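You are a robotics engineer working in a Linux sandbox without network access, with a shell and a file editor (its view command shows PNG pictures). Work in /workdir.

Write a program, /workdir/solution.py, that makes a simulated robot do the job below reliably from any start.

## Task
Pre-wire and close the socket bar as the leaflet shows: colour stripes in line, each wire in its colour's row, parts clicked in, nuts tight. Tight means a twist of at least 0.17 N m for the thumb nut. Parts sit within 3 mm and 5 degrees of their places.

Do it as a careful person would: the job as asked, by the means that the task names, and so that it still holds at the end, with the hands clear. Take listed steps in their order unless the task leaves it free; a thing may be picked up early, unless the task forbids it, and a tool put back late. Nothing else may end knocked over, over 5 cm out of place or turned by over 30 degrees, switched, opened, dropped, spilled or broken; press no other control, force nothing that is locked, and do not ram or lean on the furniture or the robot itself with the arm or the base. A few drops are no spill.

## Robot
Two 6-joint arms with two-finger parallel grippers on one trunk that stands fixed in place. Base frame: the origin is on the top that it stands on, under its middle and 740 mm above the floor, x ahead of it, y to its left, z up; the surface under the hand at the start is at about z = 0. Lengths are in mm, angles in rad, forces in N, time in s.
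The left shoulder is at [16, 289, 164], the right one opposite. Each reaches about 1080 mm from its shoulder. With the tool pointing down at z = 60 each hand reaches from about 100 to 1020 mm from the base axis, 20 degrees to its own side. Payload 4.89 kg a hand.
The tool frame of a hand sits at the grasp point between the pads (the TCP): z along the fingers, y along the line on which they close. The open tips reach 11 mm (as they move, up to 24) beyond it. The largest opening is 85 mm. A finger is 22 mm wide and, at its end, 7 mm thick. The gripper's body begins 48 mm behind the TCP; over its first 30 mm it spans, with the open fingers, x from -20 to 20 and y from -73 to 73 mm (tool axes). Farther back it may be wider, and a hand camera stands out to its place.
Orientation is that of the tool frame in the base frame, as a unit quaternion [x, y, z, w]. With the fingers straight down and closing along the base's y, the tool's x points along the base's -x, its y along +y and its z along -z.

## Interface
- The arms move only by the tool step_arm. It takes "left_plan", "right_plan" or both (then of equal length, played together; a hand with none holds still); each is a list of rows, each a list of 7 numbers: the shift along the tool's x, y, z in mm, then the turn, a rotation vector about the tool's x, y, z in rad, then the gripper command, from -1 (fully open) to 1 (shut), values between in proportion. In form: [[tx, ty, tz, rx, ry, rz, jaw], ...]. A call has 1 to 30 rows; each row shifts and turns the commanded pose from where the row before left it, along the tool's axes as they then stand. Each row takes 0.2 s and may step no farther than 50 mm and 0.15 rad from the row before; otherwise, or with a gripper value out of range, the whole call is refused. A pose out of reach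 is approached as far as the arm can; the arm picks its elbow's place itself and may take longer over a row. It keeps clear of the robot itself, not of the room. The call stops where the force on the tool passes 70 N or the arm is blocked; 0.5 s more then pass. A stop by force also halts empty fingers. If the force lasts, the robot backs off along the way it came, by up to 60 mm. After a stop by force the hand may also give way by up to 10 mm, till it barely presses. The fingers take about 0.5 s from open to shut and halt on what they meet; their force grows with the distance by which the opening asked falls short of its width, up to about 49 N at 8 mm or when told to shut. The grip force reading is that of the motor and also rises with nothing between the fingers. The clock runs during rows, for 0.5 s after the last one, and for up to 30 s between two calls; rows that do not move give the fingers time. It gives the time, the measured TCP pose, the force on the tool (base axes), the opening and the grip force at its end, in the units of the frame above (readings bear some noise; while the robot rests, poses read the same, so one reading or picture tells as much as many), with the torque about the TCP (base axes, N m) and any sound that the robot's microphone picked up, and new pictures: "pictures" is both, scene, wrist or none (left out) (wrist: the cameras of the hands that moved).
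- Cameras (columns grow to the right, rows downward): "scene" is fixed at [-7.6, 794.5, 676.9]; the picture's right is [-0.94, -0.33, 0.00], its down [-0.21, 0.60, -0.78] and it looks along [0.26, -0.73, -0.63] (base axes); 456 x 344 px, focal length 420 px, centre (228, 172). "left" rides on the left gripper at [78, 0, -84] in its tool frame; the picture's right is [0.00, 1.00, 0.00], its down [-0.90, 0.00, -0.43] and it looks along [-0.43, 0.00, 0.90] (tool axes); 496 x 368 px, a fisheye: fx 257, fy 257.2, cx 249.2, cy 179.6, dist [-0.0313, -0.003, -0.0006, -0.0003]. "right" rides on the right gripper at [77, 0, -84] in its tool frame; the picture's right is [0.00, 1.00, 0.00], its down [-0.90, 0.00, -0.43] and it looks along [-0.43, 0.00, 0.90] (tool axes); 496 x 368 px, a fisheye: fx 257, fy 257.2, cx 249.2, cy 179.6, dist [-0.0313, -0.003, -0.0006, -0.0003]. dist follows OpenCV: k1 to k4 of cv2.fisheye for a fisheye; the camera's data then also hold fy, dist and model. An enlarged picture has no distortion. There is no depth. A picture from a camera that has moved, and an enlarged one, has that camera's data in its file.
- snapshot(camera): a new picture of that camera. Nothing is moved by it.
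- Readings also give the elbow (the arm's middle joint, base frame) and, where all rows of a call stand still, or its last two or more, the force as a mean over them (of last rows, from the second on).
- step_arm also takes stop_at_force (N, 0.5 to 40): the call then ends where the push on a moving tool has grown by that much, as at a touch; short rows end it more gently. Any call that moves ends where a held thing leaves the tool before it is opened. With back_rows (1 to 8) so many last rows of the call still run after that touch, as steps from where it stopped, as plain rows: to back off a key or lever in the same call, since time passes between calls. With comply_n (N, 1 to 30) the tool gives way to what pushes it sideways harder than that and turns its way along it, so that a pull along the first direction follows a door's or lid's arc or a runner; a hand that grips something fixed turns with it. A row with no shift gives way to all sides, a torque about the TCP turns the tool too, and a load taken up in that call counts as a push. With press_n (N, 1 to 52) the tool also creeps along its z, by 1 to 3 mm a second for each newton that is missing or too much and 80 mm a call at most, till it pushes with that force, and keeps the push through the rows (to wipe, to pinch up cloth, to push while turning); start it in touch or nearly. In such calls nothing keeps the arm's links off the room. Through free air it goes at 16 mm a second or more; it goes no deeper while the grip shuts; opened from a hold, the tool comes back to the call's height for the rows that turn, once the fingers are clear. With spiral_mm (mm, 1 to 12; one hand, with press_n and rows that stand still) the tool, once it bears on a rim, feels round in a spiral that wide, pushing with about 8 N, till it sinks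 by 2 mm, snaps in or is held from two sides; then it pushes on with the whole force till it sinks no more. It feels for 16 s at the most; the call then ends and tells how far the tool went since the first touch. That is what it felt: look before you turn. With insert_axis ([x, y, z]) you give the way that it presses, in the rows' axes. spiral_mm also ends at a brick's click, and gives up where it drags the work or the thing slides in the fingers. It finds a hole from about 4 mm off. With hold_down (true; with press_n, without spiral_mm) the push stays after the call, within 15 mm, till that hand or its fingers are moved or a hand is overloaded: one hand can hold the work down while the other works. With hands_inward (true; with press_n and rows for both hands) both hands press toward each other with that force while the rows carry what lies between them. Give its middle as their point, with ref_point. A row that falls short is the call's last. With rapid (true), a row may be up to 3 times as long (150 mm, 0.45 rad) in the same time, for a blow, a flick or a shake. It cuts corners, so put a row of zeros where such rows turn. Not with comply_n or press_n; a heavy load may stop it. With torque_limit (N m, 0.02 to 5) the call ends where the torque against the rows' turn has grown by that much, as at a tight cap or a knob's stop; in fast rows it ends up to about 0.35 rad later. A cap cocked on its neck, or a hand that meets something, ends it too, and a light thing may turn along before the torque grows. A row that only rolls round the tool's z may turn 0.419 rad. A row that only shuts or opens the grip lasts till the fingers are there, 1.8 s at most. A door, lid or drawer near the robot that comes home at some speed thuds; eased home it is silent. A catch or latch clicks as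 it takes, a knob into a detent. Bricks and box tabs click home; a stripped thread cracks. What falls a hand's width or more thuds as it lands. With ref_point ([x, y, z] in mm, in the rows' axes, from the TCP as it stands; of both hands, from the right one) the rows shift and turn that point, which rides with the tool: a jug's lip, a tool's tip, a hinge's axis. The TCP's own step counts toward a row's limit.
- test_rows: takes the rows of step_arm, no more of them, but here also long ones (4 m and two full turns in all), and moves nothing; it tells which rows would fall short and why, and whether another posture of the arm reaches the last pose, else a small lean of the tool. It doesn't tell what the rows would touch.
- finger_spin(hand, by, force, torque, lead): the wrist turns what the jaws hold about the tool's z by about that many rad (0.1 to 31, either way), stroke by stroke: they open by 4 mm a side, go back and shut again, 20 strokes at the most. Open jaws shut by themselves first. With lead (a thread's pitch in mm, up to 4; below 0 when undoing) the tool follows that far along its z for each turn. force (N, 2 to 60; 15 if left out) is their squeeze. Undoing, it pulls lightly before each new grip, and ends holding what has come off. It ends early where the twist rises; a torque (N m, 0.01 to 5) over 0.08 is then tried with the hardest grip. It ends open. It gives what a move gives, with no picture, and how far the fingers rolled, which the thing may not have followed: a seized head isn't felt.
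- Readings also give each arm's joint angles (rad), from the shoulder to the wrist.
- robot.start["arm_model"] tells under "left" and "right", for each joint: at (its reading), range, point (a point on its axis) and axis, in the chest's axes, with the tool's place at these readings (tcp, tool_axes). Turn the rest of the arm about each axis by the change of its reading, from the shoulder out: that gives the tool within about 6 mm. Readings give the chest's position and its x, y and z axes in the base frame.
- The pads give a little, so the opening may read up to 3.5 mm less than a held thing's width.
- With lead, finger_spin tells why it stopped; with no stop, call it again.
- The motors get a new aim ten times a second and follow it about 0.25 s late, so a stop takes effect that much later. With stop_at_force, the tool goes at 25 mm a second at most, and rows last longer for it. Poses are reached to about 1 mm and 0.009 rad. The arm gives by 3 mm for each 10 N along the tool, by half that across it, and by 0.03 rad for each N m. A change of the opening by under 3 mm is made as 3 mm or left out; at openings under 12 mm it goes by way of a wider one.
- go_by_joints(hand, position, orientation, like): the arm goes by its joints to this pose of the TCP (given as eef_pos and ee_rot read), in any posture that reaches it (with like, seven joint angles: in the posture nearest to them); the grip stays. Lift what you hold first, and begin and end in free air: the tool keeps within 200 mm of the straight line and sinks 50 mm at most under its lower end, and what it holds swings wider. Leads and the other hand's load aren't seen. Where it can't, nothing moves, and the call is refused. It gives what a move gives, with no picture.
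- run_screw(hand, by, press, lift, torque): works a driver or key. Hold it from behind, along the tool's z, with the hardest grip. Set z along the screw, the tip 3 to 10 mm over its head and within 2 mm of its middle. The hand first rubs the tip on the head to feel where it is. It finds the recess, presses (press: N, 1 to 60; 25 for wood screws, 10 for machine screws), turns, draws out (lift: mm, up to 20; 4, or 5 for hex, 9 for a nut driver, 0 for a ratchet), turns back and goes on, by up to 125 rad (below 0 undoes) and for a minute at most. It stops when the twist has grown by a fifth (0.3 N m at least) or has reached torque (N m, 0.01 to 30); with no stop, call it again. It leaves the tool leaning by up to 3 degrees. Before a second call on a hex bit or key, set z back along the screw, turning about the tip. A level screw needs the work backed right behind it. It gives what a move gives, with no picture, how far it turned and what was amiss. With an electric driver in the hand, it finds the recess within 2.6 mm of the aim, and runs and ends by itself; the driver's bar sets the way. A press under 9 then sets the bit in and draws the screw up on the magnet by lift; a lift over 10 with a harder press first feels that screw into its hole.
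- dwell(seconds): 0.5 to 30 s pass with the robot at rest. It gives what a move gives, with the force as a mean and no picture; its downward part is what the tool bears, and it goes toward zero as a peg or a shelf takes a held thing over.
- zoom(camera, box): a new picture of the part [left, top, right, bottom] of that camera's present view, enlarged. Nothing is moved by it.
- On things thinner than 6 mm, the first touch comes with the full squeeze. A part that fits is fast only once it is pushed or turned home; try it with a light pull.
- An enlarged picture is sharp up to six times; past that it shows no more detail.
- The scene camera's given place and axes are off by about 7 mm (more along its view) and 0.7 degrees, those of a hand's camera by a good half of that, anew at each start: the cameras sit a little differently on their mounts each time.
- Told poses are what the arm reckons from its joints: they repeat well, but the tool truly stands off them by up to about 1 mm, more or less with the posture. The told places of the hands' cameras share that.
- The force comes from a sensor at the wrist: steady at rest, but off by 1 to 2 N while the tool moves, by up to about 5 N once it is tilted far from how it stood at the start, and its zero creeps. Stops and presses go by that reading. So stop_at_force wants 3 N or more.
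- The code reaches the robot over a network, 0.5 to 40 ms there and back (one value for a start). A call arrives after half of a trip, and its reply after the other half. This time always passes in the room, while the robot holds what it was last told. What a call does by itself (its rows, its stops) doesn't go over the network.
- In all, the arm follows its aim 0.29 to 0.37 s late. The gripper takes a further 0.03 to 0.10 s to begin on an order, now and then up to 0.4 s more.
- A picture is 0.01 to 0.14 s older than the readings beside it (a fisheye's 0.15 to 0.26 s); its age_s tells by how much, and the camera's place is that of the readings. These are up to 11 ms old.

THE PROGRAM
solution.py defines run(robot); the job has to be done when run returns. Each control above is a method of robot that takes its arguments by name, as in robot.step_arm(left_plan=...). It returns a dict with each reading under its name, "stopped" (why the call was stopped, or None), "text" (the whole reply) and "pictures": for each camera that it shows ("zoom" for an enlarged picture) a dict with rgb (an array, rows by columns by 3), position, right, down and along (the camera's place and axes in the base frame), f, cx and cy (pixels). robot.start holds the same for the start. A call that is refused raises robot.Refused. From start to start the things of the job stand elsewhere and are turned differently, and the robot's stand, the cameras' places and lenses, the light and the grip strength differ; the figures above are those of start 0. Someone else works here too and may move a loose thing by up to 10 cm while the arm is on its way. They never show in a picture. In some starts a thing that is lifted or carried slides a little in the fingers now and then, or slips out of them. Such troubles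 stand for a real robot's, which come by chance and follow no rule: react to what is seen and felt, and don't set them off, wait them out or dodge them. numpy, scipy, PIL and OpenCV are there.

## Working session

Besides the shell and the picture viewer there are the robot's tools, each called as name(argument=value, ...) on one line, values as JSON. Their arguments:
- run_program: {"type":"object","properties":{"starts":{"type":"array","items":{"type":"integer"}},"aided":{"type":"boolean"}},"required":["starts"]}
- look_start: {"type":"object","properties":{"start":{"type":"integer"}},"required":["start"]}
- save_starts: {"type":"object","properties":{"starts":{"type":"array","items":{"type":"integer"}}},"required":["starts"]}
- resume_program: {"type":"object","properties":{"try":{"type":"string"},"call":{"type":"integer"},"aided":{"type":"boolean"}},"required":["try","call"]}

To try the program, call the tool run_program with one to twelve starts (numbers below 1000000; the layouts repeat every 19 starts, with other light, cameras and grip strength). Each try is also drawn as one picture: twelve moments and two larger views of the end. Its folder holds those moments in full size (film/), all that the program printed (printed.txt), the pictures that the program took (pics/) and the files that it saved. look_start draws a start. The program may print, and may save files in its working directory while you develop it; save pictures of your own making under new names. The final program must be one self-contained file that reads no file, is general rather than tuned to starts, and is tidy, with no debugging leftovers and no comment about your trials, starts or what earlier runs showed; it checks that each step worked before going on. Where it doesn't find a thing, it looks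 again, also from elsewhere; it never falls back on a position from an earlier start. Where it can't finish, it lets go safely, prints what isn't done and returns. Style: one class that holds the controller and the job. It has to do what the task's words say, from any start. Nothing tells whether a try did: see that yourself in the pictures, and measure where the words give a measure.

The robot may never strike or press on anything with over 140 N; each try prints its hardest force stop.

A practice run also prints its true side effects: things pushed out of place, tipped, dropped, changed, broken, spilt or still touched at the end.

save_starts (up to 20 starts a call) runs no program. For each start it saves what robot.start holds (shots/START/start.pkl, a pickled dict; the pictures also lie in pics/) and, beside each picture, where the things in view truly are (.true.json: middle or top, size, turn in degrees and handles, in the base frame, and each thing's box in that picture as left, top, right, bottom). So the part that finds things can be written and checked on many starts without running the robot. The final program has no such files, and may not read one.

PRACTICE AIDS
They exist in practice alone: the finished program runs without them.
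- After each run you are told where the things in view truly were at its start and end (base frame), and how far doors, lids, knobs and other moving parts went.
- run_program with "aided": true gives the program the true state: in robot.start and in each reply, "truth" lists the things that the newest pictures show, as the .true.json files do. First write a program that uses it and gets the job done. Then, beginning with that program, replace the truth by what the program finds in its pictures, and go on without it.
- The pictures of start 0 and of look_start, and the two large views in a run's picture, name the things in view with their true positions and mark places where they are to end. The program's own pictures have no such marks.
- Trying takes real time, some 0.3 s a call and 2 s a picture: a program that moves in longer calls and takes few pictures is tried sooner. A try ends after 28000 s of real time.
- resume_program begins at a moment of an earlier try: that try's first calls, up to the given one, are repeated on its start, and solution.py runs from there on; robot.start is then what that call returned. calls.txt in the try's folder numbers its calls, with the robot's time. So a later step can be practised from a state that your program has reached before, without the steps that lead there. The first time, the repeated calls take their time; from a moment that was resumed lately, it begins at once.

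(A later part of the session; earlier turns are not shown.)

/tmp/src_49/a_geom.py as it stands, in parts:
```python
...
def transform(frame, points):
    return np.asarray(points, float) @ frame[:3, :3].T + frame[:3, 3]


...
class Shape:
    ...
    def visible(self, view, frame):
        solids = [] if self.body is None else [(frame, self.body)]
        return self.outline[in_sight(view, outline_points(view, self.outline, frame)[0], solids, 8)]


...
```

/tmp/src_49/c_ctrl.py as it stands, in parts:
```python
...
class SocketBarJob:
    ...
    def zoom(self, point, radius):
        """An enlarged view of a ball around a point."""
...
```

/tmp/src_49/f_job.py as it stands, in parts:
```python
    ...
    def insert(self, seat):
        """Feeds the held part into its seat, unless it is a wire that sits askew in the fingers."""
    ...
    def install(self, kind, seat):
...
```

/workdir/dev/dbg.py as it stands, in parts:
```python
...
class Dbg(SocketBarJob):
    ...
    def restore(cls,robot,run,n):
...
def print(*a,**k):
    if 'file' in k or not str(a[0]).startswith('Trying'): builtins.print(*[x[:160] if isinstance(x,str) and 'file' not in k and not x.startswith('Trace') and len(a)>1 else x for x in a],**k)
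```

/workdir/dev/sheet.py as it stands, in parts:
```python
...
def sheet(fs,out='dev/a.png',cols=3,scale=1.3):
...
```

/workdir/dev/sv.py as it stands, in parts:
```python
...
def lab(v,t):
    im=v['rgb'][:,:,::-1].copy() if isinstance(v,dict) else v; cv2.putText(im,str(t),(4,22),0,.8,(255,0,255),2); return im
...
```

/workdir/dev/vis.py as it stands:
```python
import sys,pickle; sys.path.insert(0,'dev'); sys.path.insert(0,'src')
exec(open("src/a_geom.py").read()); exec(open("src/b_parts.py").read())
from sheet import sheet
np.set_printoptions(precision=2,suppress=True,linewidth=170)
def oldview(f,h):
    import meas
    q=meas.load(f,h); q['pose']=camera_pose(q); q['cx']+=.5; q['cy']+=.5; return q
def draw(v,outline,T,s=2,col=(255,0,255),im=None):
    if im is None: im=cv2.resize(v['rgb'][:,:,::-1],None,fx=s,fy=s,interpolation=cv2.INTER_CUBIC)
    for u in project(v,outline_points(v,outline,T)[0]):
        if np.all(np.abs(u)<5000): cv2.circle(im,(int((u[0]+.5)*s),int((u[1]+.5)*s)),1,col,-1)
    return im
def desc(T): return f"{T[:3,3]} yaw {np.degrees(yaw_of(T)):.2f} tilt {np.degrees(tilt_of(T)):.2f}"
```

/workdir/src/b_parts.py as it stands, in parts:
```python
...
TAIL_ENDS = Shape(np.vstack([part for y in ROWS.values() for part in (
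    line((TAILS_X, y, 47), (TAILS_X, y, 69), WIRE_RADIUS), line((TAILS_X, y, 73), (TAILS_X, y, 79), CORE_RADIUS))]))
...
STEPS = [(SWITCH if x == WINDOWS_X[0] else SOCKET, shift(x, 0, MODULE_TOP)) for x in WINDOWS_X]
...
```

```bash
cd /workdir && for s in 211 217; do awk '/===== 17/{p=1} /===== 18/{p=0} p' runs/050_start$s/log.txt | tail -38 | grep -v view | cut -c1-150; echo; done; grep -n heard runs/050_start21[167]/log.txt | awk -F: '$2>620' | cut -c1-160; ls runs/050_start216 | grep -v '^v0'
```

```text
   entry [0.26 0.05] [ 0.03 -0.08  0.09]
#556 878s step l [250.1, 102.7, 93.0] y-0.5 t0.0 F[-0.5, 1.2, 7.5] o18.9 g40.8 {'stop_at_force': 11} 
   lowered 1.33 off [ 0.56 -0.25]
#557 879s step l [250.2, 102.7, 93.1] y-0.5 t0.2 F[0.0, 0.4, 0.5] o18.9 g40.6  
#558 880s step l [250.2, 102.7, 93.1] y-0.5 t0.2 F[0.5, 0.3, -0.2] o26.9 g0.1  
#559 882s step l [250.1, 102.9, 147.8] y-0.5 t0.0 F[-0.1, 0.2, -0.1] o26.9 g0.0  
   released 1.43 clicked False
#560 886s step l [249.1, 102.8, 138.5] y-90.4 t0.1 F[-0.1, 0.5, 0.4] o40.7 g0.0  
#561 887s step l [249.0, 103.9, 106.0] y-90.4 t0.1 F[0.3, -0.3, 0.7] o40.7 g0.0  
#562 891s step l [248.6, 103.8, 94.7] y-90.3 t0.3 F[-2.0, -0.4, 21.3] o38.4 g5.8   heard: snap, pop
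   pressed 0.37 True
#563 892s step l [248.2, 104.4, 94.6] y-90.3 t0.2 F[0.3, 0.2, 0.1] o41.6 g0.0  stopped in row 1 (left hand): the held thing left the tool; the command
#564 893s step l [248.2, 104.3, 94.6] y-90.3 t0.2 F[0.4, 0.0, 0.0] o54.4 g0.1  
#565 894s step l [249.1, 103.7, 149.2] y-90.3 t0.2 F[0.1, -0.4, -0.2] o54.4 g0.0  
#567 899s step l [295.1, 117.7, 210.0] y-157.9 t14.7 F[-0.7, 0.2, -0.1] o54.4 g0.0  
#570 904s step l [213.5, 135.4, 209.9] y-37.9 t14.3 F[0.5, 0.1, -0.1] o54.4 g0.0  
#573 910s step l [239.2, 56.2, 209.8] y82.4 t14.5 F[0.3, -0.1, 0.4] o54.4 g0.0  
   wirecheck green tail [0. 0. 0.] r[ 0.42 -0.18] yaw -0.00
   wirecheck red tail [0. 0. 0.] r[ 0.49 -0.25] yaw -0.00
   wirecheck blue tail [-0.  0.  0.] r[-5.3  -0.26] yaw 0.01
   SAVED at call 574
   ===== 17 blue tail
   plan blue tail left last True cost 10.39 w 3.3 lean 0.09 0.0 roll 0 [ 0.   -7.5  77.82] [ 84.  -15.    4.9] r[0. 0.] yaw 0.00
#577 933s step l [264.3, 103.3, 159.1] y0.2 t5.3 F[-0.2, -0.5, 0.7] o14.5 g0.0  
   locate blue tail [265.95 103.1   25.64] r[-7.07  0.18] yaw 89.89 0.61 d 1.99 misfit 0.03
#579 934s step l [263.3, 103.6, 133.6] y-0.2 t7.2 F[0.3, -0.2, 0.4] o14.5 g0.0  
#580 936s step l [263.9, 103.3, 104.5] y-0.2 t7.2 F[0.4, 0.1, 0.3] o14.5 g0.1 {'stop_at_force': 10} 
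#581 938s step l [263.9, 103.3, 104.5] y-0.2 t7.2 F[0.5, 0.0, 0.5] o3.6 g35.9  
#582 940s step l [272.1, 102.9, 104.2] y-0.2 t0.5 F[1.5, 0.7, 3.2] o3.6 g36.1   heard: snap
#583 940s step l [272.1, 103.0, 104.2] y-0.1 t0.5 F[0.7, 0.4, 0.6] o3.6 g36.3  
#584 941s step l [272.1, 103.0, 104.2] y-0.1 t0.5 F[-0.3, 0.0, 0.2] o12.8 g0.0  
#585 943s step l [271.9, 103.1, 158.9] y-0.1 t0.5 F[0.1, -0.2, -0.3] o12.8 g0.1  
   released 0.19 clicked True
   SAVED at call 585

   entry [-0.08  0.38] [ 0.15  0.   -0.04]
#514 815s step l [250.3, 104.5, 92.6] y-0.1 t0.5 F[-1.4, 0.9, 7.8] o18.8 g38.7 {'stop_at_force': 11} 
   lowered 1.78 off [-0.12  0.03]
#515 816s step l [250.4, 104.4, 92.8] y-0.1 t0.5 F[-0.5, 0.0, 0.9] o18.8 g39.1  
#516 817s step l [250.3, 104.7, 92.6] y-0.1 t0.6 F[-0.8, 0.2, -0.1] o26.8 g0.0  
#517 818s step l [250.0, 104.7, 147.4] y-0.1 t0.6 F[-0.6, 0.2, -0.4] o26.8 g0.1  
   released 1.98 clicked False
#518 822s step l [250.0, 104.7, 139.2] y-90.0 t0.1 F[-1.1, -0.1, 0.1] o40.8 g0.2  
#519 824s step l [250.7, 104.5, 106.9] y-90.4 t0.2 F[-0.7, 0.4, 0.2] o40.8 g0.1  
#520 828s step l [250.8, 105.0, 94.6] y-90.4 t0.3 F[-1.4, 0.3, 20.6] o38.4 g2.8   heard: snap, pop
   pressed 0.22 True
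#521 829s step l [250.8, 105.0, 95.1] y-90.3 t0.2 F[-0.5, -0.2, -0.2] o41.6 g0.1  stopped in row 1 (left hand): the held thing left the tool; the comm
#522 830s step l [250.8, 105.0, 95.0] y-90.3 t0.2 F[-0.4, 0.4, -0.3] o54.4 g0.0  
#523 831s step l [250.2, 104.3, 149.4] y-90.3 t0.2 F[-0.5, 0.3, -0.6] o54.4 g0.1  
#525 836s step l [294.8, 120.6, 207.7] y-157.8 t14.4 F[-0.7, -0.8, -0.5] o54.4 g0.1  
#528 841s step l [214.2, 135.0, 208.2] y-37.7 t14.3 F[-0.3, 1.0, -0.4] o54.4 g0.0  
#531 847s step l [243.1, 58.5, 207.7] y82.6 t14.5 F[-0.9, 0.7, -0.5] o54.4 g0.1  
   wirecheck green tail [-0.  0.  0.] r[-0.43 -0.02] yaw 0.00
   wirecheck red tail [0. 0. 0.] r[-0.05 -0.24] yaw 0.00
   wirecheck blue tail [-0. -0.  0.] r[-5.69 -0.13] yaw 0.01
   SAVED at call 532
   ===== 17 blue tail
   plan blue tail left last True cost 10.73 w 3.3 lean 0.1 0.0 roll 0 [ 0.   -7.5  77.82] [ 84.  -15.    4.9] r[0. 0.] yaw 0.00
#535 870s step l [264.6, 104.5, 158.2] y-0.2 t5.8 F[-0.6, 0.8, 0.3] o14.4 g0.1  
   locate blue tail [264.91 104.78  25.45] r[-5.8  -0.21] yaw 89.73 0.66 d 0.52 misfit 0.28
#537 872s step l [263.9, 104.4, 133.5] y-0.2 t5.8 F[-0.5, 0.7, 0.2] o14.4 g0.0  
#538 874s step l [264.6, 104.3, 102.9] y-0.2 t5.8 F[-0.5, 0.6, -0.1] o14.4 g0.0 {'stop_at_force': 10} 
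#539 875s step l [264.7, 104.3, 103.1] y-0.3 t5.5 F[-0.7, 0.3, -0.4] o3.6 g33.8  
#540 877s step l [273.1, 104.9, 103.2] y-0.3 t0.4 F[-3.4, -0.3, 0.6] o3.6 g34.3   heard: snap
#541 878s step l [273.2, 105.2, 103.2] y-0.3 t0.4 F[-1.9, -2.2, -0.4] o3.6 g34.1  
#542 879s step l [273.3, 105.2, 103.1] y-0.3 t0.6 F[-0.8, 0.1, -0.1] o12.8 g0.0  
#543 880s step l [273.6, 105.0, 158.3] y-0.3 t0.7 F[-0.5, -0.1, -0.4] o12.8 g0.1  
   released 0.67 clicked True
   SAVED at call 543

runs/050_start211/log.txt:676:#562 891s step l [248.6, 103.8, 94.7] y-90.3 t0.3 F[-2.0, -0.4, 21.3] o38.4 g5.8   heard: snap, pop
runs/050_start211/log.txt:699:#582 940s step l [272.1, 102.9, 104.2] y-0.2 t0.5 F[1.5, 0.7, 3.2] o3.6 g36.1   heard: snap
runs/050_start216/log.txt:681:#564 843s step l [300.1, 55.0, 89.1] y-90.2 t0.3 F[-0.2, -0.6, 2.4] o49.9 g42.2 {'stop_at_force': 11}  heard: pop
runs/050_start216/log.txt:683:#565 844s step l [300.2, 54.9, 89.1] y-90.2 t0.2 F[-0.4, -0.7, 1.5] o49.9 g41.6   heard: snap
runs/050_start217/log.txt:637:#520 828s step l [250.8, 105.0, 94.6] y-90.4 t0.3 F[-1.4, 0.3, 20.6] o38.4 g2.8   heard: snap, pop
runs/050_start217/log.txt:660:#540 877s step l [273.1, 104.9, 103.2] y-0.3 t0.4 F[-3.4, -0.3, 0.6] o3.6 g34.3   heard: snap
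calls.txt
film
film.png
log.txt
pics
printed.txt
solution.py
states.pkl
```

```bash
cd /workdir && cat > dev/bs.py <<'EOP'
import sys,glob,re
for n in sys.argv[1:]:
  for f in sorted(glob.glob(f'/workdir/runs/{int(n):03d}_start*/log.txt')):
    L=open(f).read().split('\n'); on=False; o=[]
    for l in L:
        t=l.strip()
        if t.startswith('====='): on='bush' in t
        if not on: continue
        num=re.findall(r'-?\d+\.?\d*',t)
        if t.startswith('plan'): o=[t.split()[3][0],'w'+t.split(' w ')[1].split()[0]]
        elif t.startswith('bar'): o.append(f'bar({num[0]},{num[1]})')
        elif t.startswith('guide'): o.append(f'guide({num[0]},{num[1]}|{num[-1]})')
        elif t.startswith('lowered'): o.append(f'low {num[0]}({num[1]},{num[2]})')
        elif t.startswith('pressed'): o.append(f'pr {num[0]}')
        elif 'heard' in t: o.append(re.search(r'F\[.*?\] o\S+',t).group(0).replace(' ','')+t.split('heard:')[1])
    print(f.split('/')[3][1:].replace('_start','.'),*o)
EOP
python3 dev/bs.py 46 49 50; cat dev/job.py | head -70
```

```text
46.1 r w50 bar(-0.12,0.39) guide(-0.23,-0.02|1.0) low 0.23(0.25,-0.23) F[-0.9,-2.4,19.8]o36.1 snap pr -0.68
46.10
46.16 l w19 bar(-0.15,0.9) guide(0.31,-0.47|1.0) low 1.81(0.31,-0.38) F[-2.1,4.6,35.0]o37.2 snap pr 0.29 F[1.1,-0.3,-1.2]o38.9 pop
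46.6 l w19 bar(-0.18,-0.59) guide(0.31,0.9|1.0) low 0.97(0.46,0.12) F[-4.7,1.4,25.1]o37.7 snap pr -0.05
46.7 l w50 bar(0.,0.28) guide(0.13,-0.32|1.0) low 0.5(0.42,-0.27) F[-3.3,1.2,18.9]o36.8 snap pr -0.48
49.200 l w50 bar(-0.8,0.44) guide(-0.31,-0.56|0.65) F[0.2,0.1,-0.4]o49.9 pop F[0.3,3.8,4.0]o49.9 pop, pop low 0.19(0.41,0.4) F[-4.4,5.0,33.6]o40.3 snap pr -0.88
49.201 r w19 bar(1.23,-0.59) guide(-0.91,0.09|1.0) low 1.51(-0.07,-0.12) F[-0.5,-2.7,28.0]o39.3 snap pr 0.28
49.202 l w19 bar(-0.68,-0.98) guide(0.44,1.18|1.0) low 1.47(0.62,-0.36) F[-2.6,2.5,20.2]o41.6 snap pr -0.68
49.203 r w19 bar(0.79,-1.59) guide(-0.5,0.73|0.95) low 1.78(0.43,0.29) F[0.5,-1.8,25.9]o42.1 snap pr -0.3
49.204 l w19 bar(0.84,-0.03) guide(-0.74,0.54|1.0) low 1.5(-0.04,-0.35) F[-5.5,4.3,36.2]o40.8 snap pr -0.21
49.205 r w19 bar(-0.08,-1.22) guide(0.32,1.01|1.0) low 3.27(0.58,0.01) F[-1.5,-1.7,32.0]o38.7 snap pr 0.55
49.206 l w19 bar(-0.16,-0.27) guide(0.01,0.47|1.0) low 1.99(-0.13,0.14) F[-1.7,2.0,21.5]o41.9 snap pr 0.29
49.207 l w19 bar(-0.36,0.62) guide(0.23,0.25|1.0) low 1.02(0.43,0.41) F[-2.3,5.3,31.9]o39.3 snap pr -0.62
49.208
49.209 l w19 F[-3.0,3.3,23.4]o39.2 snap pr 0.97
50.208 l w19 bar(0.02,-0.3) guide(0.03,0.27|1.0) low 2.19(0.12,-0.58) F[-5.9,5.5,26.1]o38.8 snap pr 0.54
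50.209 l w19 bar(-0.4,-0.62) guide(0.57,0.84|1.0) low 1.44(0.12,0.43) F[-3.8,5.9,35.9]o40.5 snap pr 0.31
50.210 r w50 bar(-2.25,-0.11) guide(-0.09,0.1|0.7) F[0.6,0.8,0.9]o49.9 pop, pop F[1.1,-0.2,4.0]o49.9 pop low 0.04(-0.27,-0.28) F[-1.0,-2.5,19.7]o42.0 snap pr -1.57
50.211 l w19 bar(-0.66,0.71) guide(0.8,-0.48|1.0) low 1.33(0.56,-0.25) F[-2.0,-0.4,21.3]o38.4 snap, pop pr 0.37
50.212 l w19 bar(-0.06,-0.33) guide(-0.02,0.66|1.0) low 1.1(0.33,-0.23) F[-1.6,2.8,21.4]o41.5 snap pr -0.01
50.213 l w50 bar(0.09,0.4) guide(0.,-0.|0.0) low 0.78(0.41,-0.31) F[-1.4,5.0,22.0]o39.2 snap pr -0.11
50.214 l w19 bar(-0.87,-0.57) guide(0.67,0.7|0.99) low 1.31(0.22,-0.36) F[-2.7,2.8,22.8]o39.1 snap pr -0.18
50.215 l w19 bar(0.4,-0.6) guide(0.42,0.62|1.0) low 1.02(0.19,-0.25) F[-3.7,3.9,21.4]o42.1 snap pr -0.02
50.216 l w50 bar(0.92,0.18) guide(0.,-0.|0.0) F[-0.2,-0.6,2.4]o49.9 pop low 0.03(0.49,-0.36) F[-0.4,-0.7,1.5]o49.9 snap
50.217 l w19 bar(0.13,0.45) guide(0.64,-0.38|1.0) low 1.78(-0.12,0.03) F[-1.4,0.3,20.6]o38.4 snap, pop pr 0.22
50.218 l w19 bar(-0.37,-0.01) guide(-0.15,0.24|1.0) low 2.54(0.66,-0.59) F[-1.6,1.0,20.2]o38.7 snap pr 0.87
50.219 l w50 bar(0.08,-0.21) guide(0.38,1.15|1.0) low 0.02(0.26,-0.04) F[-5.5,2.6,43.9]o40.8 snap pr -1.9
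"""offline access to the job class"""
import sys,glob; sys.path.insert(0,'dev')
from sv import *
exec(''.join(open(f).read() for f in sorted(glob.glob('src/[c-y]_*.py'))))
class Off(SocketBarJob):
    def __init__(s,bar,quiet=True):
        s.bar=bar; s.loose=[]; s.fitted=[]; s.held=None; s.hand='right'; s.quiet=quiet
        s.base={'left':np.array([60.,420]),'right':np.array([60.,-420])}
    def say(s,*a):
        if not s.quiet: print(*[desc(x) if isinstance(x,np.ndarray) and x.shape==(4,4) else x for x in a])
    def save(s): pass
def survey_views(r):
    """(wide views, rack views) of the first survey"""
    ns=nums(r); V=[L(r,n) for n in ns[15:24]]
    V=[v for v in V if v['hand']=='right']; out=[];rack=[]
    for v in V:
        p=transform(inv(v['bar']),v['point'])
        if abs(p[2]-15)<.5 and len(rack)<2: rack.append(v)
        elif abs(p[2])<.5 and abs(p[1])>5 and not rack: out.append(v)
    return out,rack
import re
KIND={k.name:k for k,_ in STEPS}
def exams(r):
    """(kind, views' numbers, point, step) of each examine in a run"""
    out=[];ns=[];step=0
    for l in open(rd(r)+'/log.txt'):
        m=re.match(r'\s+view (\d+)',l)
        if m: ns.append(int(m[1]))
        if '=====' in l: step=int(l.split()[1])
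        m=re.match(r'\s+examine (\w+ \w+) .*from \[(.*)\]',l)
        if m: out.append((KIND[m[1]],ns[-3:],np.array(m[2].split(),float),step))
    return out
def overlay(v,kind,T=None):
    im=v['rgb'][:,:,::-1].copy(); M=shade_masks(v,kind.shade)
    for m,c in zip(M[::-1],((0,200,255),(0,255,0))): im[cv2.morphologyEx(m.astype(np.uint8),cv2.MORPH_GRADIENT,np.ones((2,2),np.uint8))>0]=c
    if T is not None:
        for p in project(v,transform(T,kind.hull)): cv2.circle(im,tuple(int(x) for x in p),3,(255,0,255),-1)
    return im
def state(r,n=10**9):
    """offline job as saved last before call n"""
    f=open(rd(r)+'/states.pkl','rb'); j=Off(None)
    while True:
        try: m,d=pickle.load(f)
        except EOFError: break
        if m>n: break
        j.__dict__.update(d)
    j.loose=[Part(KIND[k],T) for k,T in j.loose]; j.fitted=[Part(KIND[k],T) for k,T in j.fitted]; j.slots=[Part(KIND[k],T) for k,T in j.__dict__.get('slots_',[])]; return j
COL=[(0,170,0),(0,0,255),(255,0,0),(0,160,255),(200,0,200),(120,120,120),(0,0,0),(200,200,0)]
def scatter(x,y,c,title,S=430):
    im=np.full((S,S,3),255,np.uint8); x=np.array(x,float); y=np.array(y,float)
    f=lambda a,v:30+(S-40)*(v-a.min())/np.ptp(a)
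    for v in np.arange(-1000,1000,50):
        if x.min()<v<x.max(): cv2.line(im,(int(f(x,v)),0),(int(f(x,v)),S),(230,230,230)); cv2.putText(im,str(v),(int(f(x,v))-10,S-4),0,.35,(0,0,0))
        if y.min()<v<y.max(): cv2.line(im,(0,S-int(f(y,v))),(S,S-int(f(y,v))),(230,230,230)); cv2.putText(im,str(v),(0,S-int(f(y,v))),0,.35,(0,0,0))
    for a,b,k in zip(x,y,c): cv2.circle(im,(int(f(x,a)),S-int(f(y,b))),2,COL[k],-1)
    cv2.putText(im,title,(35,14),0,.5,(0,0,0)); return im
def parse(l):
    m=re.search(r'\[([^\]]*?)\] r\[(.*?)\] yaw (\S+)',l)
    return upright(np.array(m[1].split(),float),np.radians(float(m[3])))@pose(rotvec=(*np.radians(np.array(m[2].split(),float)),0))
def events(r,*words):
    """(step, last view, word, line)"""
    n=step=0
    for l in open(rd(r)+'/log.txt'):
        m=re.match(r'\s+view (\d+)',l)
        if m: n=int(m[1])
        if '=====' in l: step=int(l.split()[1])
        w=l.split()[0] if l.strip() else ''
        if w in words: yield step,n,w,l
def runs_of(*ns): return [f'{n}.{s}' for n in ns for s in sorted(int(f.split('start')[1]) for f in glob.glob(f'runs/{n:03d}_*'))]
```

```bash
cd /workdir && cat > dev/y.py <<'EOP'
import sys; sys.path.insert(0,'dev')
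from job import *
ims=[]
for r,ns in (('50.210',(558,560)),('50.216',(556,558)),('50.217',(506,508))):
    for n in ns:
        try: v=L(r,n)
        except Exception as e: print(r,n,e); continue
        ims.append(lab(draw(v,TAIL_ENDS.visible(v,v['bar']),v['bar'],s=1),r))
sheet(ims,cols=3,scale=0.9)
EOP
awk '/===== 17/{p=1} /===== 18/{p=0} p' runs/050_start217/log.txt | grep view | tr '\n' ' '; python3 dev/y.py
```

```text
   view 496    view 500    view 506    view 508    view 510    view 526    view 529    view 532    view 536 
```

View /workdir/dev/a.png

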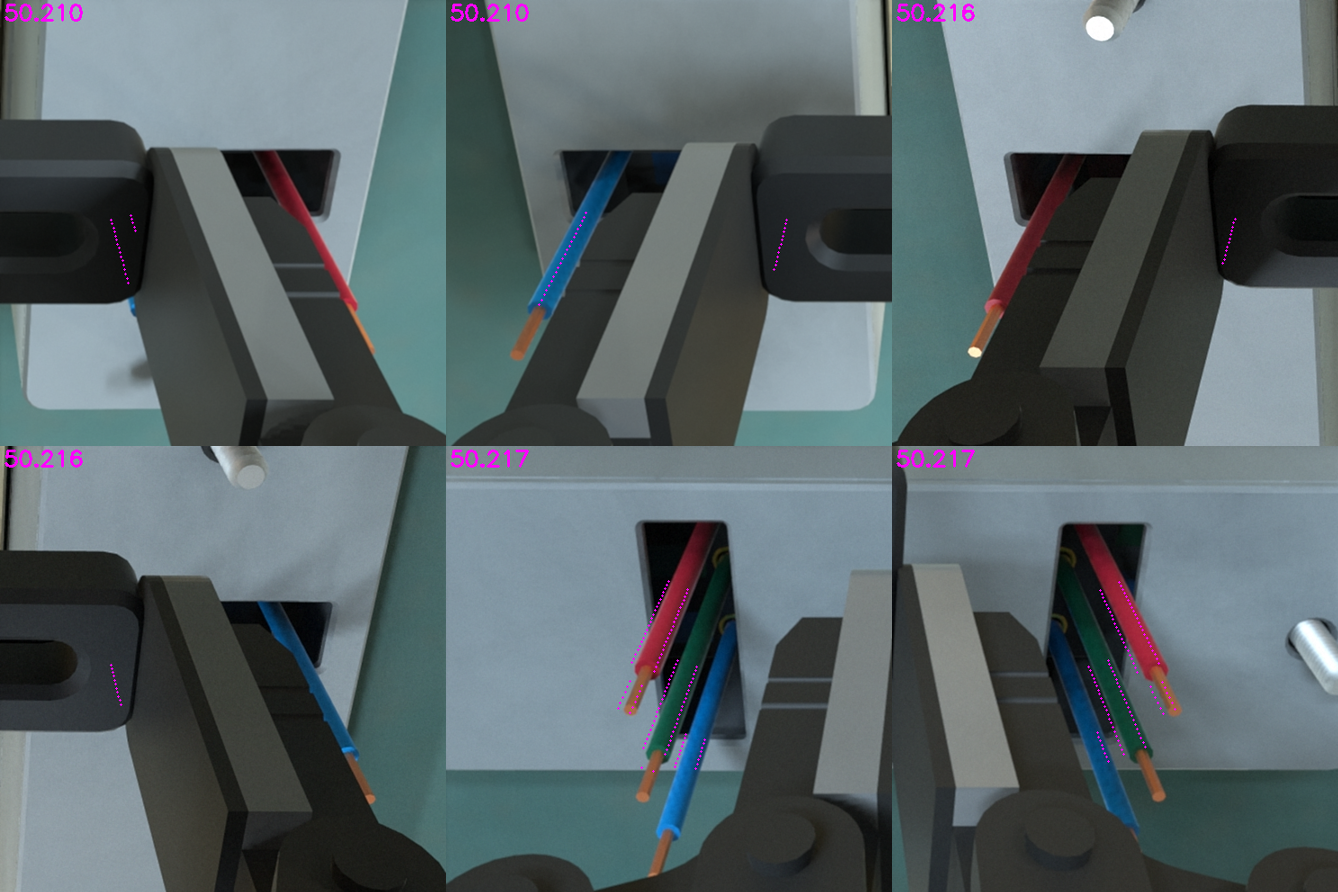

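```bash
cd /workdir && awk '/===== 17/{p=1} /===== 18/{p=0} p' runs/049_start200/log.txt | tail -32 | grep -v view | cut -c1-140; grep -A12 pop runs/046_start16/log.txt | cut -c1-140 | grep -v view | head -12
```

```text
   bar [-0.   -0.96  0.  ] r[0. 0.] yaw -0.03 0.45
   held [-0.02  0.3  -0.66] r[-0.07 -0.03] yaw 0.01 0.87
#569 920s step l [298.6, 152.0, 117.7] y-0.3 t0.7 F[-0.2, 0.1, 0.8] o3.5 g39.2  
   entry [-0.46 -0.77] [-0.3   0.1  -0.28]
#570 922s step l [299.8, 151.8, 112.3] y-0.3 t0.7 F[0.9, -0.2, 0.1] o3.5 g38.9 {'stop_at_force': 11} stopped in row 7 (left hand): the force
   lowered 8.38 off [ 0.74 -0.97]
#571 927s step l [299.2, 153.3, 103.5] y-0.5 t0.5 F[-0.6, -0.4, 2.1] o3.5 g39.0 {'press_n': 20, 'spiral_mm': 3, 'insert_axis': [-0.004263734
   spiral [ 0.27  0.94 -0.42] False [0.06, -0.08, 0.0]
#572 929s step l [299.2, 153.1, 103.5] y-0.3 t0.5 F[-1.0, 0.6, 16.5] o3.5 g39.0  
#573 930s step l [299.4, 153.2, 103.4] y-0.6 t0.6 F[-3.4, -0.3, 25.1] o3.5 g39.2  
#574 931s step l [299.5, 153.1, 103.5] y-0.3 t0.6 F[0.2, -0.4, 1.0] o3.5 g39.8  
#575 932s step l [298.5, 152.3, 138.3] y0.1 t0.6 F[0.1, 0.0, -0.7] o3.5 g38.8  
#576 935s step l [299.5, 152.0, 139.2] y0.1 t0.6 F[0.0, -0.3, -0.6] o3.5 g38.3  
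   bar [ 0.   -1.48  0.  ] r[0. 0.] yaw 0.08 0.45
   held [-0.13  0.09 -2.39] r[-0.09 -0.21] yaw -0.00 0.91
#579 936s step l [298.1, 153.0, 115.7] y-0.3 t0.5 F[0.2, 0.1, 0.2] o3.5 g38.6  
   entry [-0.83  0.91] [ 0.24  0.02 -0.22]
#580 939s step l [299.5, 152.7, 104.8] y-0.3 t0.3 F[-0.5, 0.9, 1.6] o3.5 g39.5 {'stop_at_force': 11} stopped in row 8 (left hand): the force
   lowered 2.96 off [0.87 0.61]
#581 940s step l [299.8, 152.7, 103.0] y-0.3 t0.1 F[-1.0, 1.3, 20.0] o3.5 g38.7  
#582 942s step l [300.0, 152.4, 102.9] y-0.3 t0.1 F[-4.0, 1.9, 28.6] o3.5 g38.8  
#583 942s step l [299.9, 152.6, 103.0] y-0.3 t0.2 F[-0.3, 1.1, 1.8] o3.5 g39.1  
#584 949s step l [296.4, 153.0, 103.2] y-0.5 t0.8 F[-0.1, -1.1, 0.9] o3.5 g38.9 {'press_n': 20, 'spiral_mm': 3, 'insert_axis': [5.9999400002
   spiral [-2.51  0.59  1.36] True [-0.03, -0.07, -0.02]
#585 950s step l [296.4, 153.0, 103.2] y-0.5 t0.7 F[-0.2, -1.5, 0.4] o3.5 g38.9  
#586 951s step l [296.5, 153.0, 103.2] y-0.5 t0.7 F[0.2, -0.2, -0.3] o12.8 g0.1  
#587 953s step l [296.2, 153.2, 158.0] y-0.5 t0.7 F[0.5, 0.1, -0.1] o12.8 g0.1  
   released 1.35 clicked True
   SAVED at call 587
#572 933s step l [298.4, 54.9, 125.5] y-90.2 t0.3 F[1.1, -0.3, -1.2] o38.9 g0.0  stopped in row 4 (left hand): the held thing left the tool;
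#574 937s step l [342.3, 65.2, 209.8] y-158.9 t14.4 F[0.8, -0.3, 0.0] o38.9 g0.1  
#577 942s step l [269.3, 86.1, 209.7] y-39.1 t14.4 F[1.4, 0.1, -0.4] o38.9 g0.0  
#580 948s step l [288.9, 12.1, 209.8] y81.6 t14.4 F[0.3, -1.1, 0.1] o38.9 g0.1  
   wirecheck green tail [-1.26  0.31  0.  ] r[0.33 0.78] yaw 0.00 0.83
   wirecheck red tail [0.43 1.07 0.  ] r[ 0.94 -0.43] yaw -0.00 0.74
   wirecheck blue tail [-1.4   0.83 -0.07] r[-4.62  1.98] yaw -0.17 0.67
   SAVED at call 581
   ===== 17 blue tail
   plan blue tail left last True cost 10.34 w 3.3 lean 0.09 0.0 roll 0 [ 0.   -7.5  77.82] [ 84.  -15.    4.9] r[0. 0.] yaw 0.00
```

```bash
cd /workdir && grep SAVED runs/050_start217/log.txt | tail -5; grep SAVED runs/050_start210/log.txt | tail -3; cat dev/t9.py; cat > dev/t10.py <<'EOP'
class T(Dbg):
    def push(s, goal, forces):
        if not s.held: s.zoom(transform(s.bar,(84,0,65)),40)
        super().push(goal, forces)
        if not s.held: s.zoom(transform(s.bar,(84,0,65)),40)
def run(robot):
    j=T.restore(robot,'50.217',AT)
    try: j.install(*STEPS[17])
    except Exception: print(traceback.format_exc()[-600:])
EOP
echo "AT=$(grep SAVED runs/050_start217/log.txt | tail -4 | head -1 | awk '{print $4}')" >> dev/t10.py; tail -1 dev/t10.py; ./mk t10
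```

```text
   SAVED at call 461
   SAVED at call 491
   SAVED at call 532
   SAVED at call 543
   SAVED at call 574
   SAVED at call 513
   SAVED at call 543
   SAVED at call 584

class Popper(Dbg):
    done=False
    def move(s,*path,**k):
        r=super().move(*path,**k)
        if s.held and s.held.kind is BUSH and k.get('stop_at_force')==11 and not s.done and (s.tool()@s.held.pose)[2,3]<95:
            s.done=True; here=s.aim[s.hand]
            for d in (1.5,2,2.5,3,3.5,4,5):
                super().move(shift(*(d*s.bar[:3,1]))@here)
                if s.popped: break
            super().move(here); s.say('NOTE popped',s.popped,d)
        return r
def run(robot):
    j=Popper.restore(robot,'46.1',537); del STEPS[18:]
    try: j.run()
    except Exception: j.say(traceback.format_exc()); print(traceback.format_exc()[-600:])
AT=491
```

resume_program(try="050_start217", call=491)

```text
start 217: the program ran to its end; ended at 832 s after 35 calls; force stops 0; side effects: none; picture: runs/051_start217/film.png
truly, at the start (base frame, mm): back cover middle [377.0, -3.0, 28.0], turned -88.0 degrees; switch module middle [188.0, 287.0, 21.0], turned -105.0 degrees; socket module middle [169.0, 180.0, 21.0], turned -136.0 degrees; socket module middle [304.0, 363.0, 21.0], turned 90.0 degrees; socket module middle [224.0, 388.0, 21.0], turned 160.0 degrees; green link wire middle [230.0, -182.0, 24.0], turned -90.0 degrees; green link wire middle [230.0, -236.0, 24.0], turned -90.0 degrees; green link wire middle [230.0, -290.0, 24.0], turned -90.0 degrees; blue link wire middle [275.0, -182.0, 24.0], turned -90.0 degrees; blue link wire middle [275.0, -236.0, 24.0], turned -90.0 degrees; blue link wire middle [275.0, -290.0, 24.0], turned -90.0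 degrees; red link wire middle [185.0, -182.0, 24.0], turned -90.0 degrees; red link wire middle [185.0, -236.0, 24.0], turned -90.0 degrees; red link wire middle [185.0, -290.0, 24.0], turned -90.0 degrees; red tail wire middle [183.0, -330.0, 45.0], turned -90.0 degrees; green tail wire middle [228.0, -330.0, 45.0], turned -90.0 degrees
truly, at the end (base frame, mm): back cover middle [251.0, 20.0, 41.0], turned -90.0 degrees; switch module middle [251.0, 92.0, 22.0], turned -90.0 degrees; socket module middle [250.0, -52.0, 22.0], turned -91.0 degrees; socket module middle [250.0, -4.0, 22.0], turned -91.0 degrees; socket module middle [250.0, 44.0, 22.0], turned -90.0 degrees; green link wire middle [250.0, -28.0, 41.0], turned -91.0 degrees; green link wire middle [250.0, 20.0, 41.0], turned -91.0 degrees; green link wire middle [250.0, 68.0, 41.0], turned -90.0 degrees; blue link wire middle [265.0, 20.0, 41.0], turned -91.0 degrees; blue link wire middle [265.0, 68.0, 41.0], turned -91.0 degrees; blue link wire middle [265.0, -28.0, 41.0], turned -90.0 degrees; red link wire middle [235.0, -28.0, 41.0], turned -91.0 degrees; red link wire middle [235.0, 68.0, 41.0], turned -91.0 degrees; red link wire middle [235.0, 20.0, 41.0], turned -90.0 degrees; red tail wire middle [236.0, 104.0, 63.0], turned 44.0 degrees; green tail wire middle [251.0, 104.0, 63.0], turned -45.0 degrees
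```

```bash
cd /workdir; tail -22 runs/051_start217/log.txt | cut -c1-150; ls runs/051_start217 runs/051_start217/pics; cat dev/sv.py | tail -20
```

```text
#511 809s step l [250.9, 104.5, 135.0] y-0.1 t0.5 F[-0.5, 0.2, 0.1] o18.8 g38.8  
   entry [ 0.12 -0.04] [-0.21  0.19  0.14]
#512 811s step l [250.9, 104.4, 121.8] y-0.1 t0.5 F[-0.8, 0.3, 0.3] o18.8 g38.5 {'stop_at_force': 11} 
   entry [ 0.12 -0.14] [-0.21  0.19  0.14]
#513 812s step l [250.8, 104.5, 107.0] y-0.5 t0.0 F[-0.8, 0.2, 0.1] o18.8 g39.1 {'stop_at_force': 11} 
   entry [0.17 0.03] [ 0.02 -0.27 -0.2 ]
#514 814s step l [250.5, 104.2, 92.3] y-0.5 t0.0 F[-0.2, 0.0, 0.9] o18.8 g38.8 {'stop_at_force': 11} stopped in row 6 (left hand): the force on the to
   lowered 1.91 off [-0.13 -0.27]
#515 816s step l [250.5, 104.3, 92.3] y-0.5 t0.0 F[-0.5, 0.3, 0.5] o18.8 g39.1  
#516 817s step l [250.5, 104.2, 92.2] y-0.5 t0.0 F[-0.7, 0.4, 0.0] o26.8 g0.1  
#517 818s step l [250.2, 104.5, 147.5] y-0.5 t0.0 F[-0.5, 0.1, -0.2] o26.8 g0.0  
   released 1.91 clicked False
#518 822s step l [250.7, 104.2, 139.5] y-90.3 t0.2 F[-0.9, 0.5, -0.1] o40.8 g0.2  
#519 824s step l [250.7, 104.8, 106.4] y-90.3 t0.1 F[-0.5, 0.5, -0.4] o40.8 g0.0  
   view 520
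#521 827s step l [250.8, 105.5, 95.0] y-90.3 t0.2 F[-0.7, 0.8, 20.7] o42.0 g3.8  
#522 828s step l [250.1, 105.8, 94.6] y-90.4 t0.3 F[-2.9, 3.6, 34.3] o38.8 g9.5   heard: snap
   view 523
   pressed 0.41 True
#524 829s step l [249.8, 106.2, 94.7] y-90.4 t0.1 F[-0.6, 0.0, 0.1] o41.2 g0.0  stopped in row 1 (left hand): the held thing left the tool; the comman
#525 830s step l [249.8, 106.1, 94.8] y-90.4 t0.1 F[-0.6, 0.0, 0.0] o54.4 g0.1  
#526 832s step l [250.6, 105.0, 148.8] y-90.4 t0.1 F[-0.8, 0.2, -0.6] o54.4 g0.1  
runs/051_start217:
calls.txt
film
film.png
log.txt
pics
printed.txt
solution.py
v0496.pkl
v0500.pkl
v0506.pkl
v0508.pkl
v0510.pkl
v0520.pkl
v0523.pkl

runs/051_start217/pics:
539_zoom.json
539_zoom.png
544_zoom.json
544_zoom.png
549_zoom.json
549_zoom.png
555_zoom.json
555_zoom.png
557_zoom.json
557_zoom.png
559_zoom.json
559_zoom.png
569_zoom.json
569_zoom.png
572_zoom.json
572_zoom.png
import glob
def rd(run):
    a=str(run).split('.'); return sorted(glob.glob(f'runs/{int(a[0]):03d}_start'+(a[1] if len(a)>1 else '*')))[0]
def L(run,n):
    d=rd(run)
    v=pickle.load(open(f'{d}/v{int(n):04d}.pkl','rb')); v['rgb']=cv2.imdecode(v['rgb'],1); return v
def nums(run): return sorted(int(f[-8:-4]) for f in glob.glob(rd(run)+'/v[0-9]*.pkl'))
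def lab(v,t):
    im=v['rgb'][:,:,::-1].copy() if isinstance(v,dict) else v; cv2.putText(im,str(t),(4,22),0,.8,(255,0,255),2); return im
if __name__=='__main__':
    run,cols,scale=sys.argv[1],int(sys.argv[2]),float(sys.argv[3]); ns=[]
    for a in sys.argv[4:] or ['0-9999']:
        lo,hi=(a.split('-')*2)[:2]; ns+=[n for n in nums(run) if int(lo)<=n<=int(hi)]
    sheet([lab(L(run,n),n) for n in ns],cols=cols,scale=scale)
def gridded(v,plane,half,cell=.08,tick=5):
    im,g=rectify(v,plane,half,cell); im=im[::-1,:,::-1].astype(np.uint8).copy(); H=im.shape[0]
    for x in np.arange(-(half[0]//tick)*tick,half[0]+.1,tick):
        for y in np.arange(-(half[1]//tick)*tick,half[1]+.1,tick):
            cv2.drawMarker(im,(int(round((x+half[0])/cell)),H-1-int(round((y+half[1])/cell))),(255,0,255) if x or y else (0,255,255),0,7)
    return im
```

```bash
cd /workdir && python3 dev/sv.py 51.217 2 1.4 520-523
```

```text
(no output)
```

View /workdir/dev/a.png

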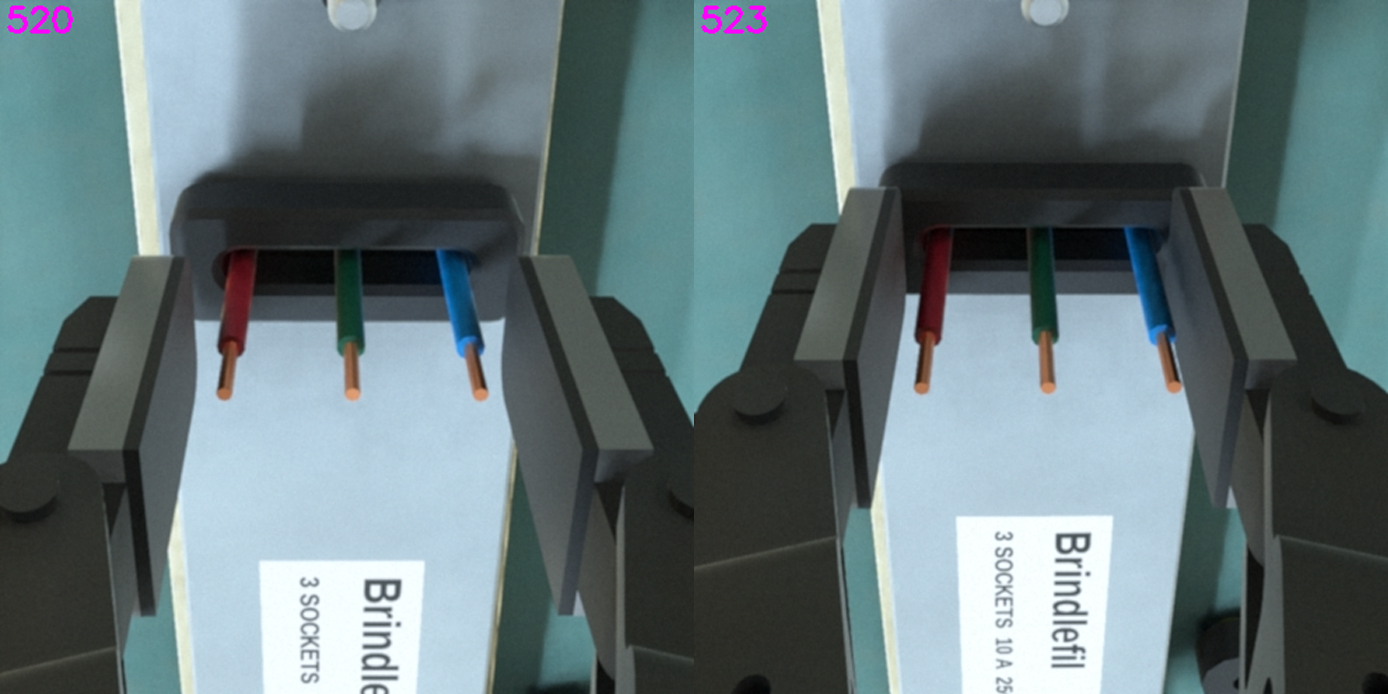

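```bash
cd /workdir && awk '/pressed/{p=1} /===== 18/{p=0} p' runs/049_start200/log.txt | grep -v view | head -60 | cut -c1-135 | head -48
```

```text
   pressed -0.88 True
#526 803s step l [298.5, 151.2, 94.7] y-90.0 t0.5 F[0.2, -0.4, -0.2] o41.3 g0.2  stopped in row 1 (left hand): the held thing left the 
#527 804s step l [298.6, 151.3, 94.7] y-90.0 t0.5 F[0.0, -0.1, -0.4] o54.4 g0.0  
#528 806s step l [297.4, 151.9, 149.9] y-90.0 t0.1 F[0.2, -0.5, -1.0] o54.4 g0.1  
#530 810s step l [340.4, 175.1, 207.8] y-146.5 t14.4 F[-0.2, 0.0, -0.9] o54.4 g0.1  
#533 816s step l [256.7, 176.7, 207.2] y-26.8 t14.4 F[0.8, -0.4, 0.0] o54.4 g0.0  
#536 821s step l [297.0, 103.9, 207.5] y93.8 t14.1 F[0.1, 0.3, 0.1] o54.4 g0.0  
   wirecheck green tail [0. 0. 0.] r[ 5.6  -2.14] yaw -0.10
   wirecheck red tail [0. 0. 0.] r[-0.18 -0.98] yaw 0.00
   wirecheck blue tail [ 0. -0.  0.] r[0.6  0.87] yaw 0.00
   SAVED at call 537
   ===== 17 green tail
   plan green tail left last False cost 26.74 w 3.3 lean 0.71 0.66 roll 0 [-22.93   0.    70.  ] [-350.54  -25.33  -12.49] r[0. 0.] yaw
   RETRY the green tail is not home
#540 843s step l [297.0, 103.9, 207.4] y93.8 t14.1 F[0.1, 0.2, 0.2] o65.3 g0.0  
#541 844s step l [297.0, 104.0, 207.4] y93.8 t14.1 F[-0.2, 0.2, 0.7] o65.3 g0.1  
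   plan green tail left last False cost 26.74 w 3.3 lean 0.71 0.66 roll 0 [-22.93   0.    70.  ] [-350.54  -25.33  -12.49] r[0. 0.] yaw
#545 871s step l [302.8, 153.4, 178.9] y-15.4 t0.3 F[0.2, -0.1, -0.3] o14.7 g0.1  
   inspect green tail [297.45 154.24  26.44] r[ 0.66 -2.5 ] yaw 89.90 0.84 d 2.47
   plan green tail left last True cost 11.31 w 3.3 lean 0.05 0.0 roll 0 [-0.    0.   77.82] [84.   0.   4.9] r[0. 0.] yaw 0.00
#549 895s step l [298.2, 151.4, 159.3] y0.1 t2.8 F[-0.1, 0.2, 0.2] o14.7 g0.0  
   locate green tail [296.82 151.06  26.31] r[0.9  0.51] yaw 89.94 0.71 d 3.25 misfit 0.13
#551 896s step l [298.2, 151.9, 134.2] y-0.5 t1.1 F[0.1, -0.1, 0.2] o14.7 g0.1  
#552 899s step l [298.6, 152.1, 104.1] y0.1 t1.2 F[-0.4, 0.1, 0.2] o14.7 g0.0 {'stop_at_force': 10} 
#553 900s step l [298.7, 152.2, 104.2] y0.1 t1.2 F[-0.2, 0.7, 0.3] o3.5 g39.2  
#554 901s step l [298.2, 151.6, 104.1] y0.1 t0.5 F[-2.5, 1.4, 1.1] o3.5 g38.8  
#555 902s step l [298.4, 151.2, 103.3] y0.1 t0.1 F[-0.9, 1.1, 15.9] o3.5 g38.9  
#556 903s step l [299.0, 151.2, 103.1] y0.1 t0.4 F[0.1, 1.6, 21.2] o3.5 g39.3  
#557 904s step l [299.0, 151.3, 103.5] y0.1 t0.3 F[-0.3, 0.6, 2.3] o3.5 g38.8  
#558 905s step l [298.4, 150.6, 158.0] y0.1 t0.5 F[-0.1, -0.2, -0.6] o3.5 g38.6  
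#559 908s step l [297.8, 151.4, 138.7] y0.1 t0.0 F[0.2, 0.2, -0.4] o3.5 g38.7  
   bar [ 0.   -0.08  0.  ] r[0. 0.] yaw -0.00 0.45
   held [-0.03 -0.27  0.02] r[-0.15 -0.01] yaw -0.01 0.93
#562 910s step l [299.7, 152.0, 122.3] y0.1 t0.2 F[0.6, 1.6, 11.1] o3.5 g39.4  
   entry [1.37 0.02] [ 0.07 -0.33  0.13]
#563 911s step l [300.1, 152.0, 122.7] y0.1 t0.4 F[0.2, -0.2, 3.5] o3.5 g39.3 {'stop_at_force': 11} stopped in row 4 (left hand): the f
   lowered 18.21 off [ 2.09 -0.14]
#564 914s step l [299.5, 151.6, 112.6] y0.1 t0.4 F[-0.5, 0.2, 1.6] o3.5 g39.1 {'press_n': 20, 'spiral_mm': 3, 'insert_axis': [-0.003689
   spiral [ 0.73 -0.48  8.11] False [0.01, -0.05, 0.0]
#565 916s step l [299.3, 151.8, 139.2] y0.1 t0.2 F[0.1, -0.2, 0.0] o3.5 g39.3  
#566 918s step l [298.0, 151.9, 139.2] y0.1 t0.2 F[0.4, 0.1, 0.1] o3.5 g39.4  
   bar [-0.   -0.96  0.  ] r[0. 0.] yaw -0.03 0.45
   held [-0.02  0.3  -0.66] r[-0.07 -0.03] yaw 0.01 0.87
#569 920s step l [298.6, 152.0, 117.7] y-0.3 t0.7 F[-0.2, 0.1, 0.8] o3.5 g39.2  
   entry [-0.46 -0.77] [-0.3   0.1  -0.28]
#570 922s step l [299.8, 151.8, 112.3] y-0.3 t0.7 F[0.9, -0.2, 0.1] o3.5 g38.9 {'stop_at_force': 11} stopped in row 7 (left hand): the 
   lowered 8.38 off [ 0.74 -0.97]
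#571 927s step l [299.2, 153.3, 103.5] y-0.5 t0.5 F[-0.6, -0.4, 2.1] o3.5 g39.0 {'press_n': 20, 'spiral_mm': 3, 'insert_axis': [-0.0042
```

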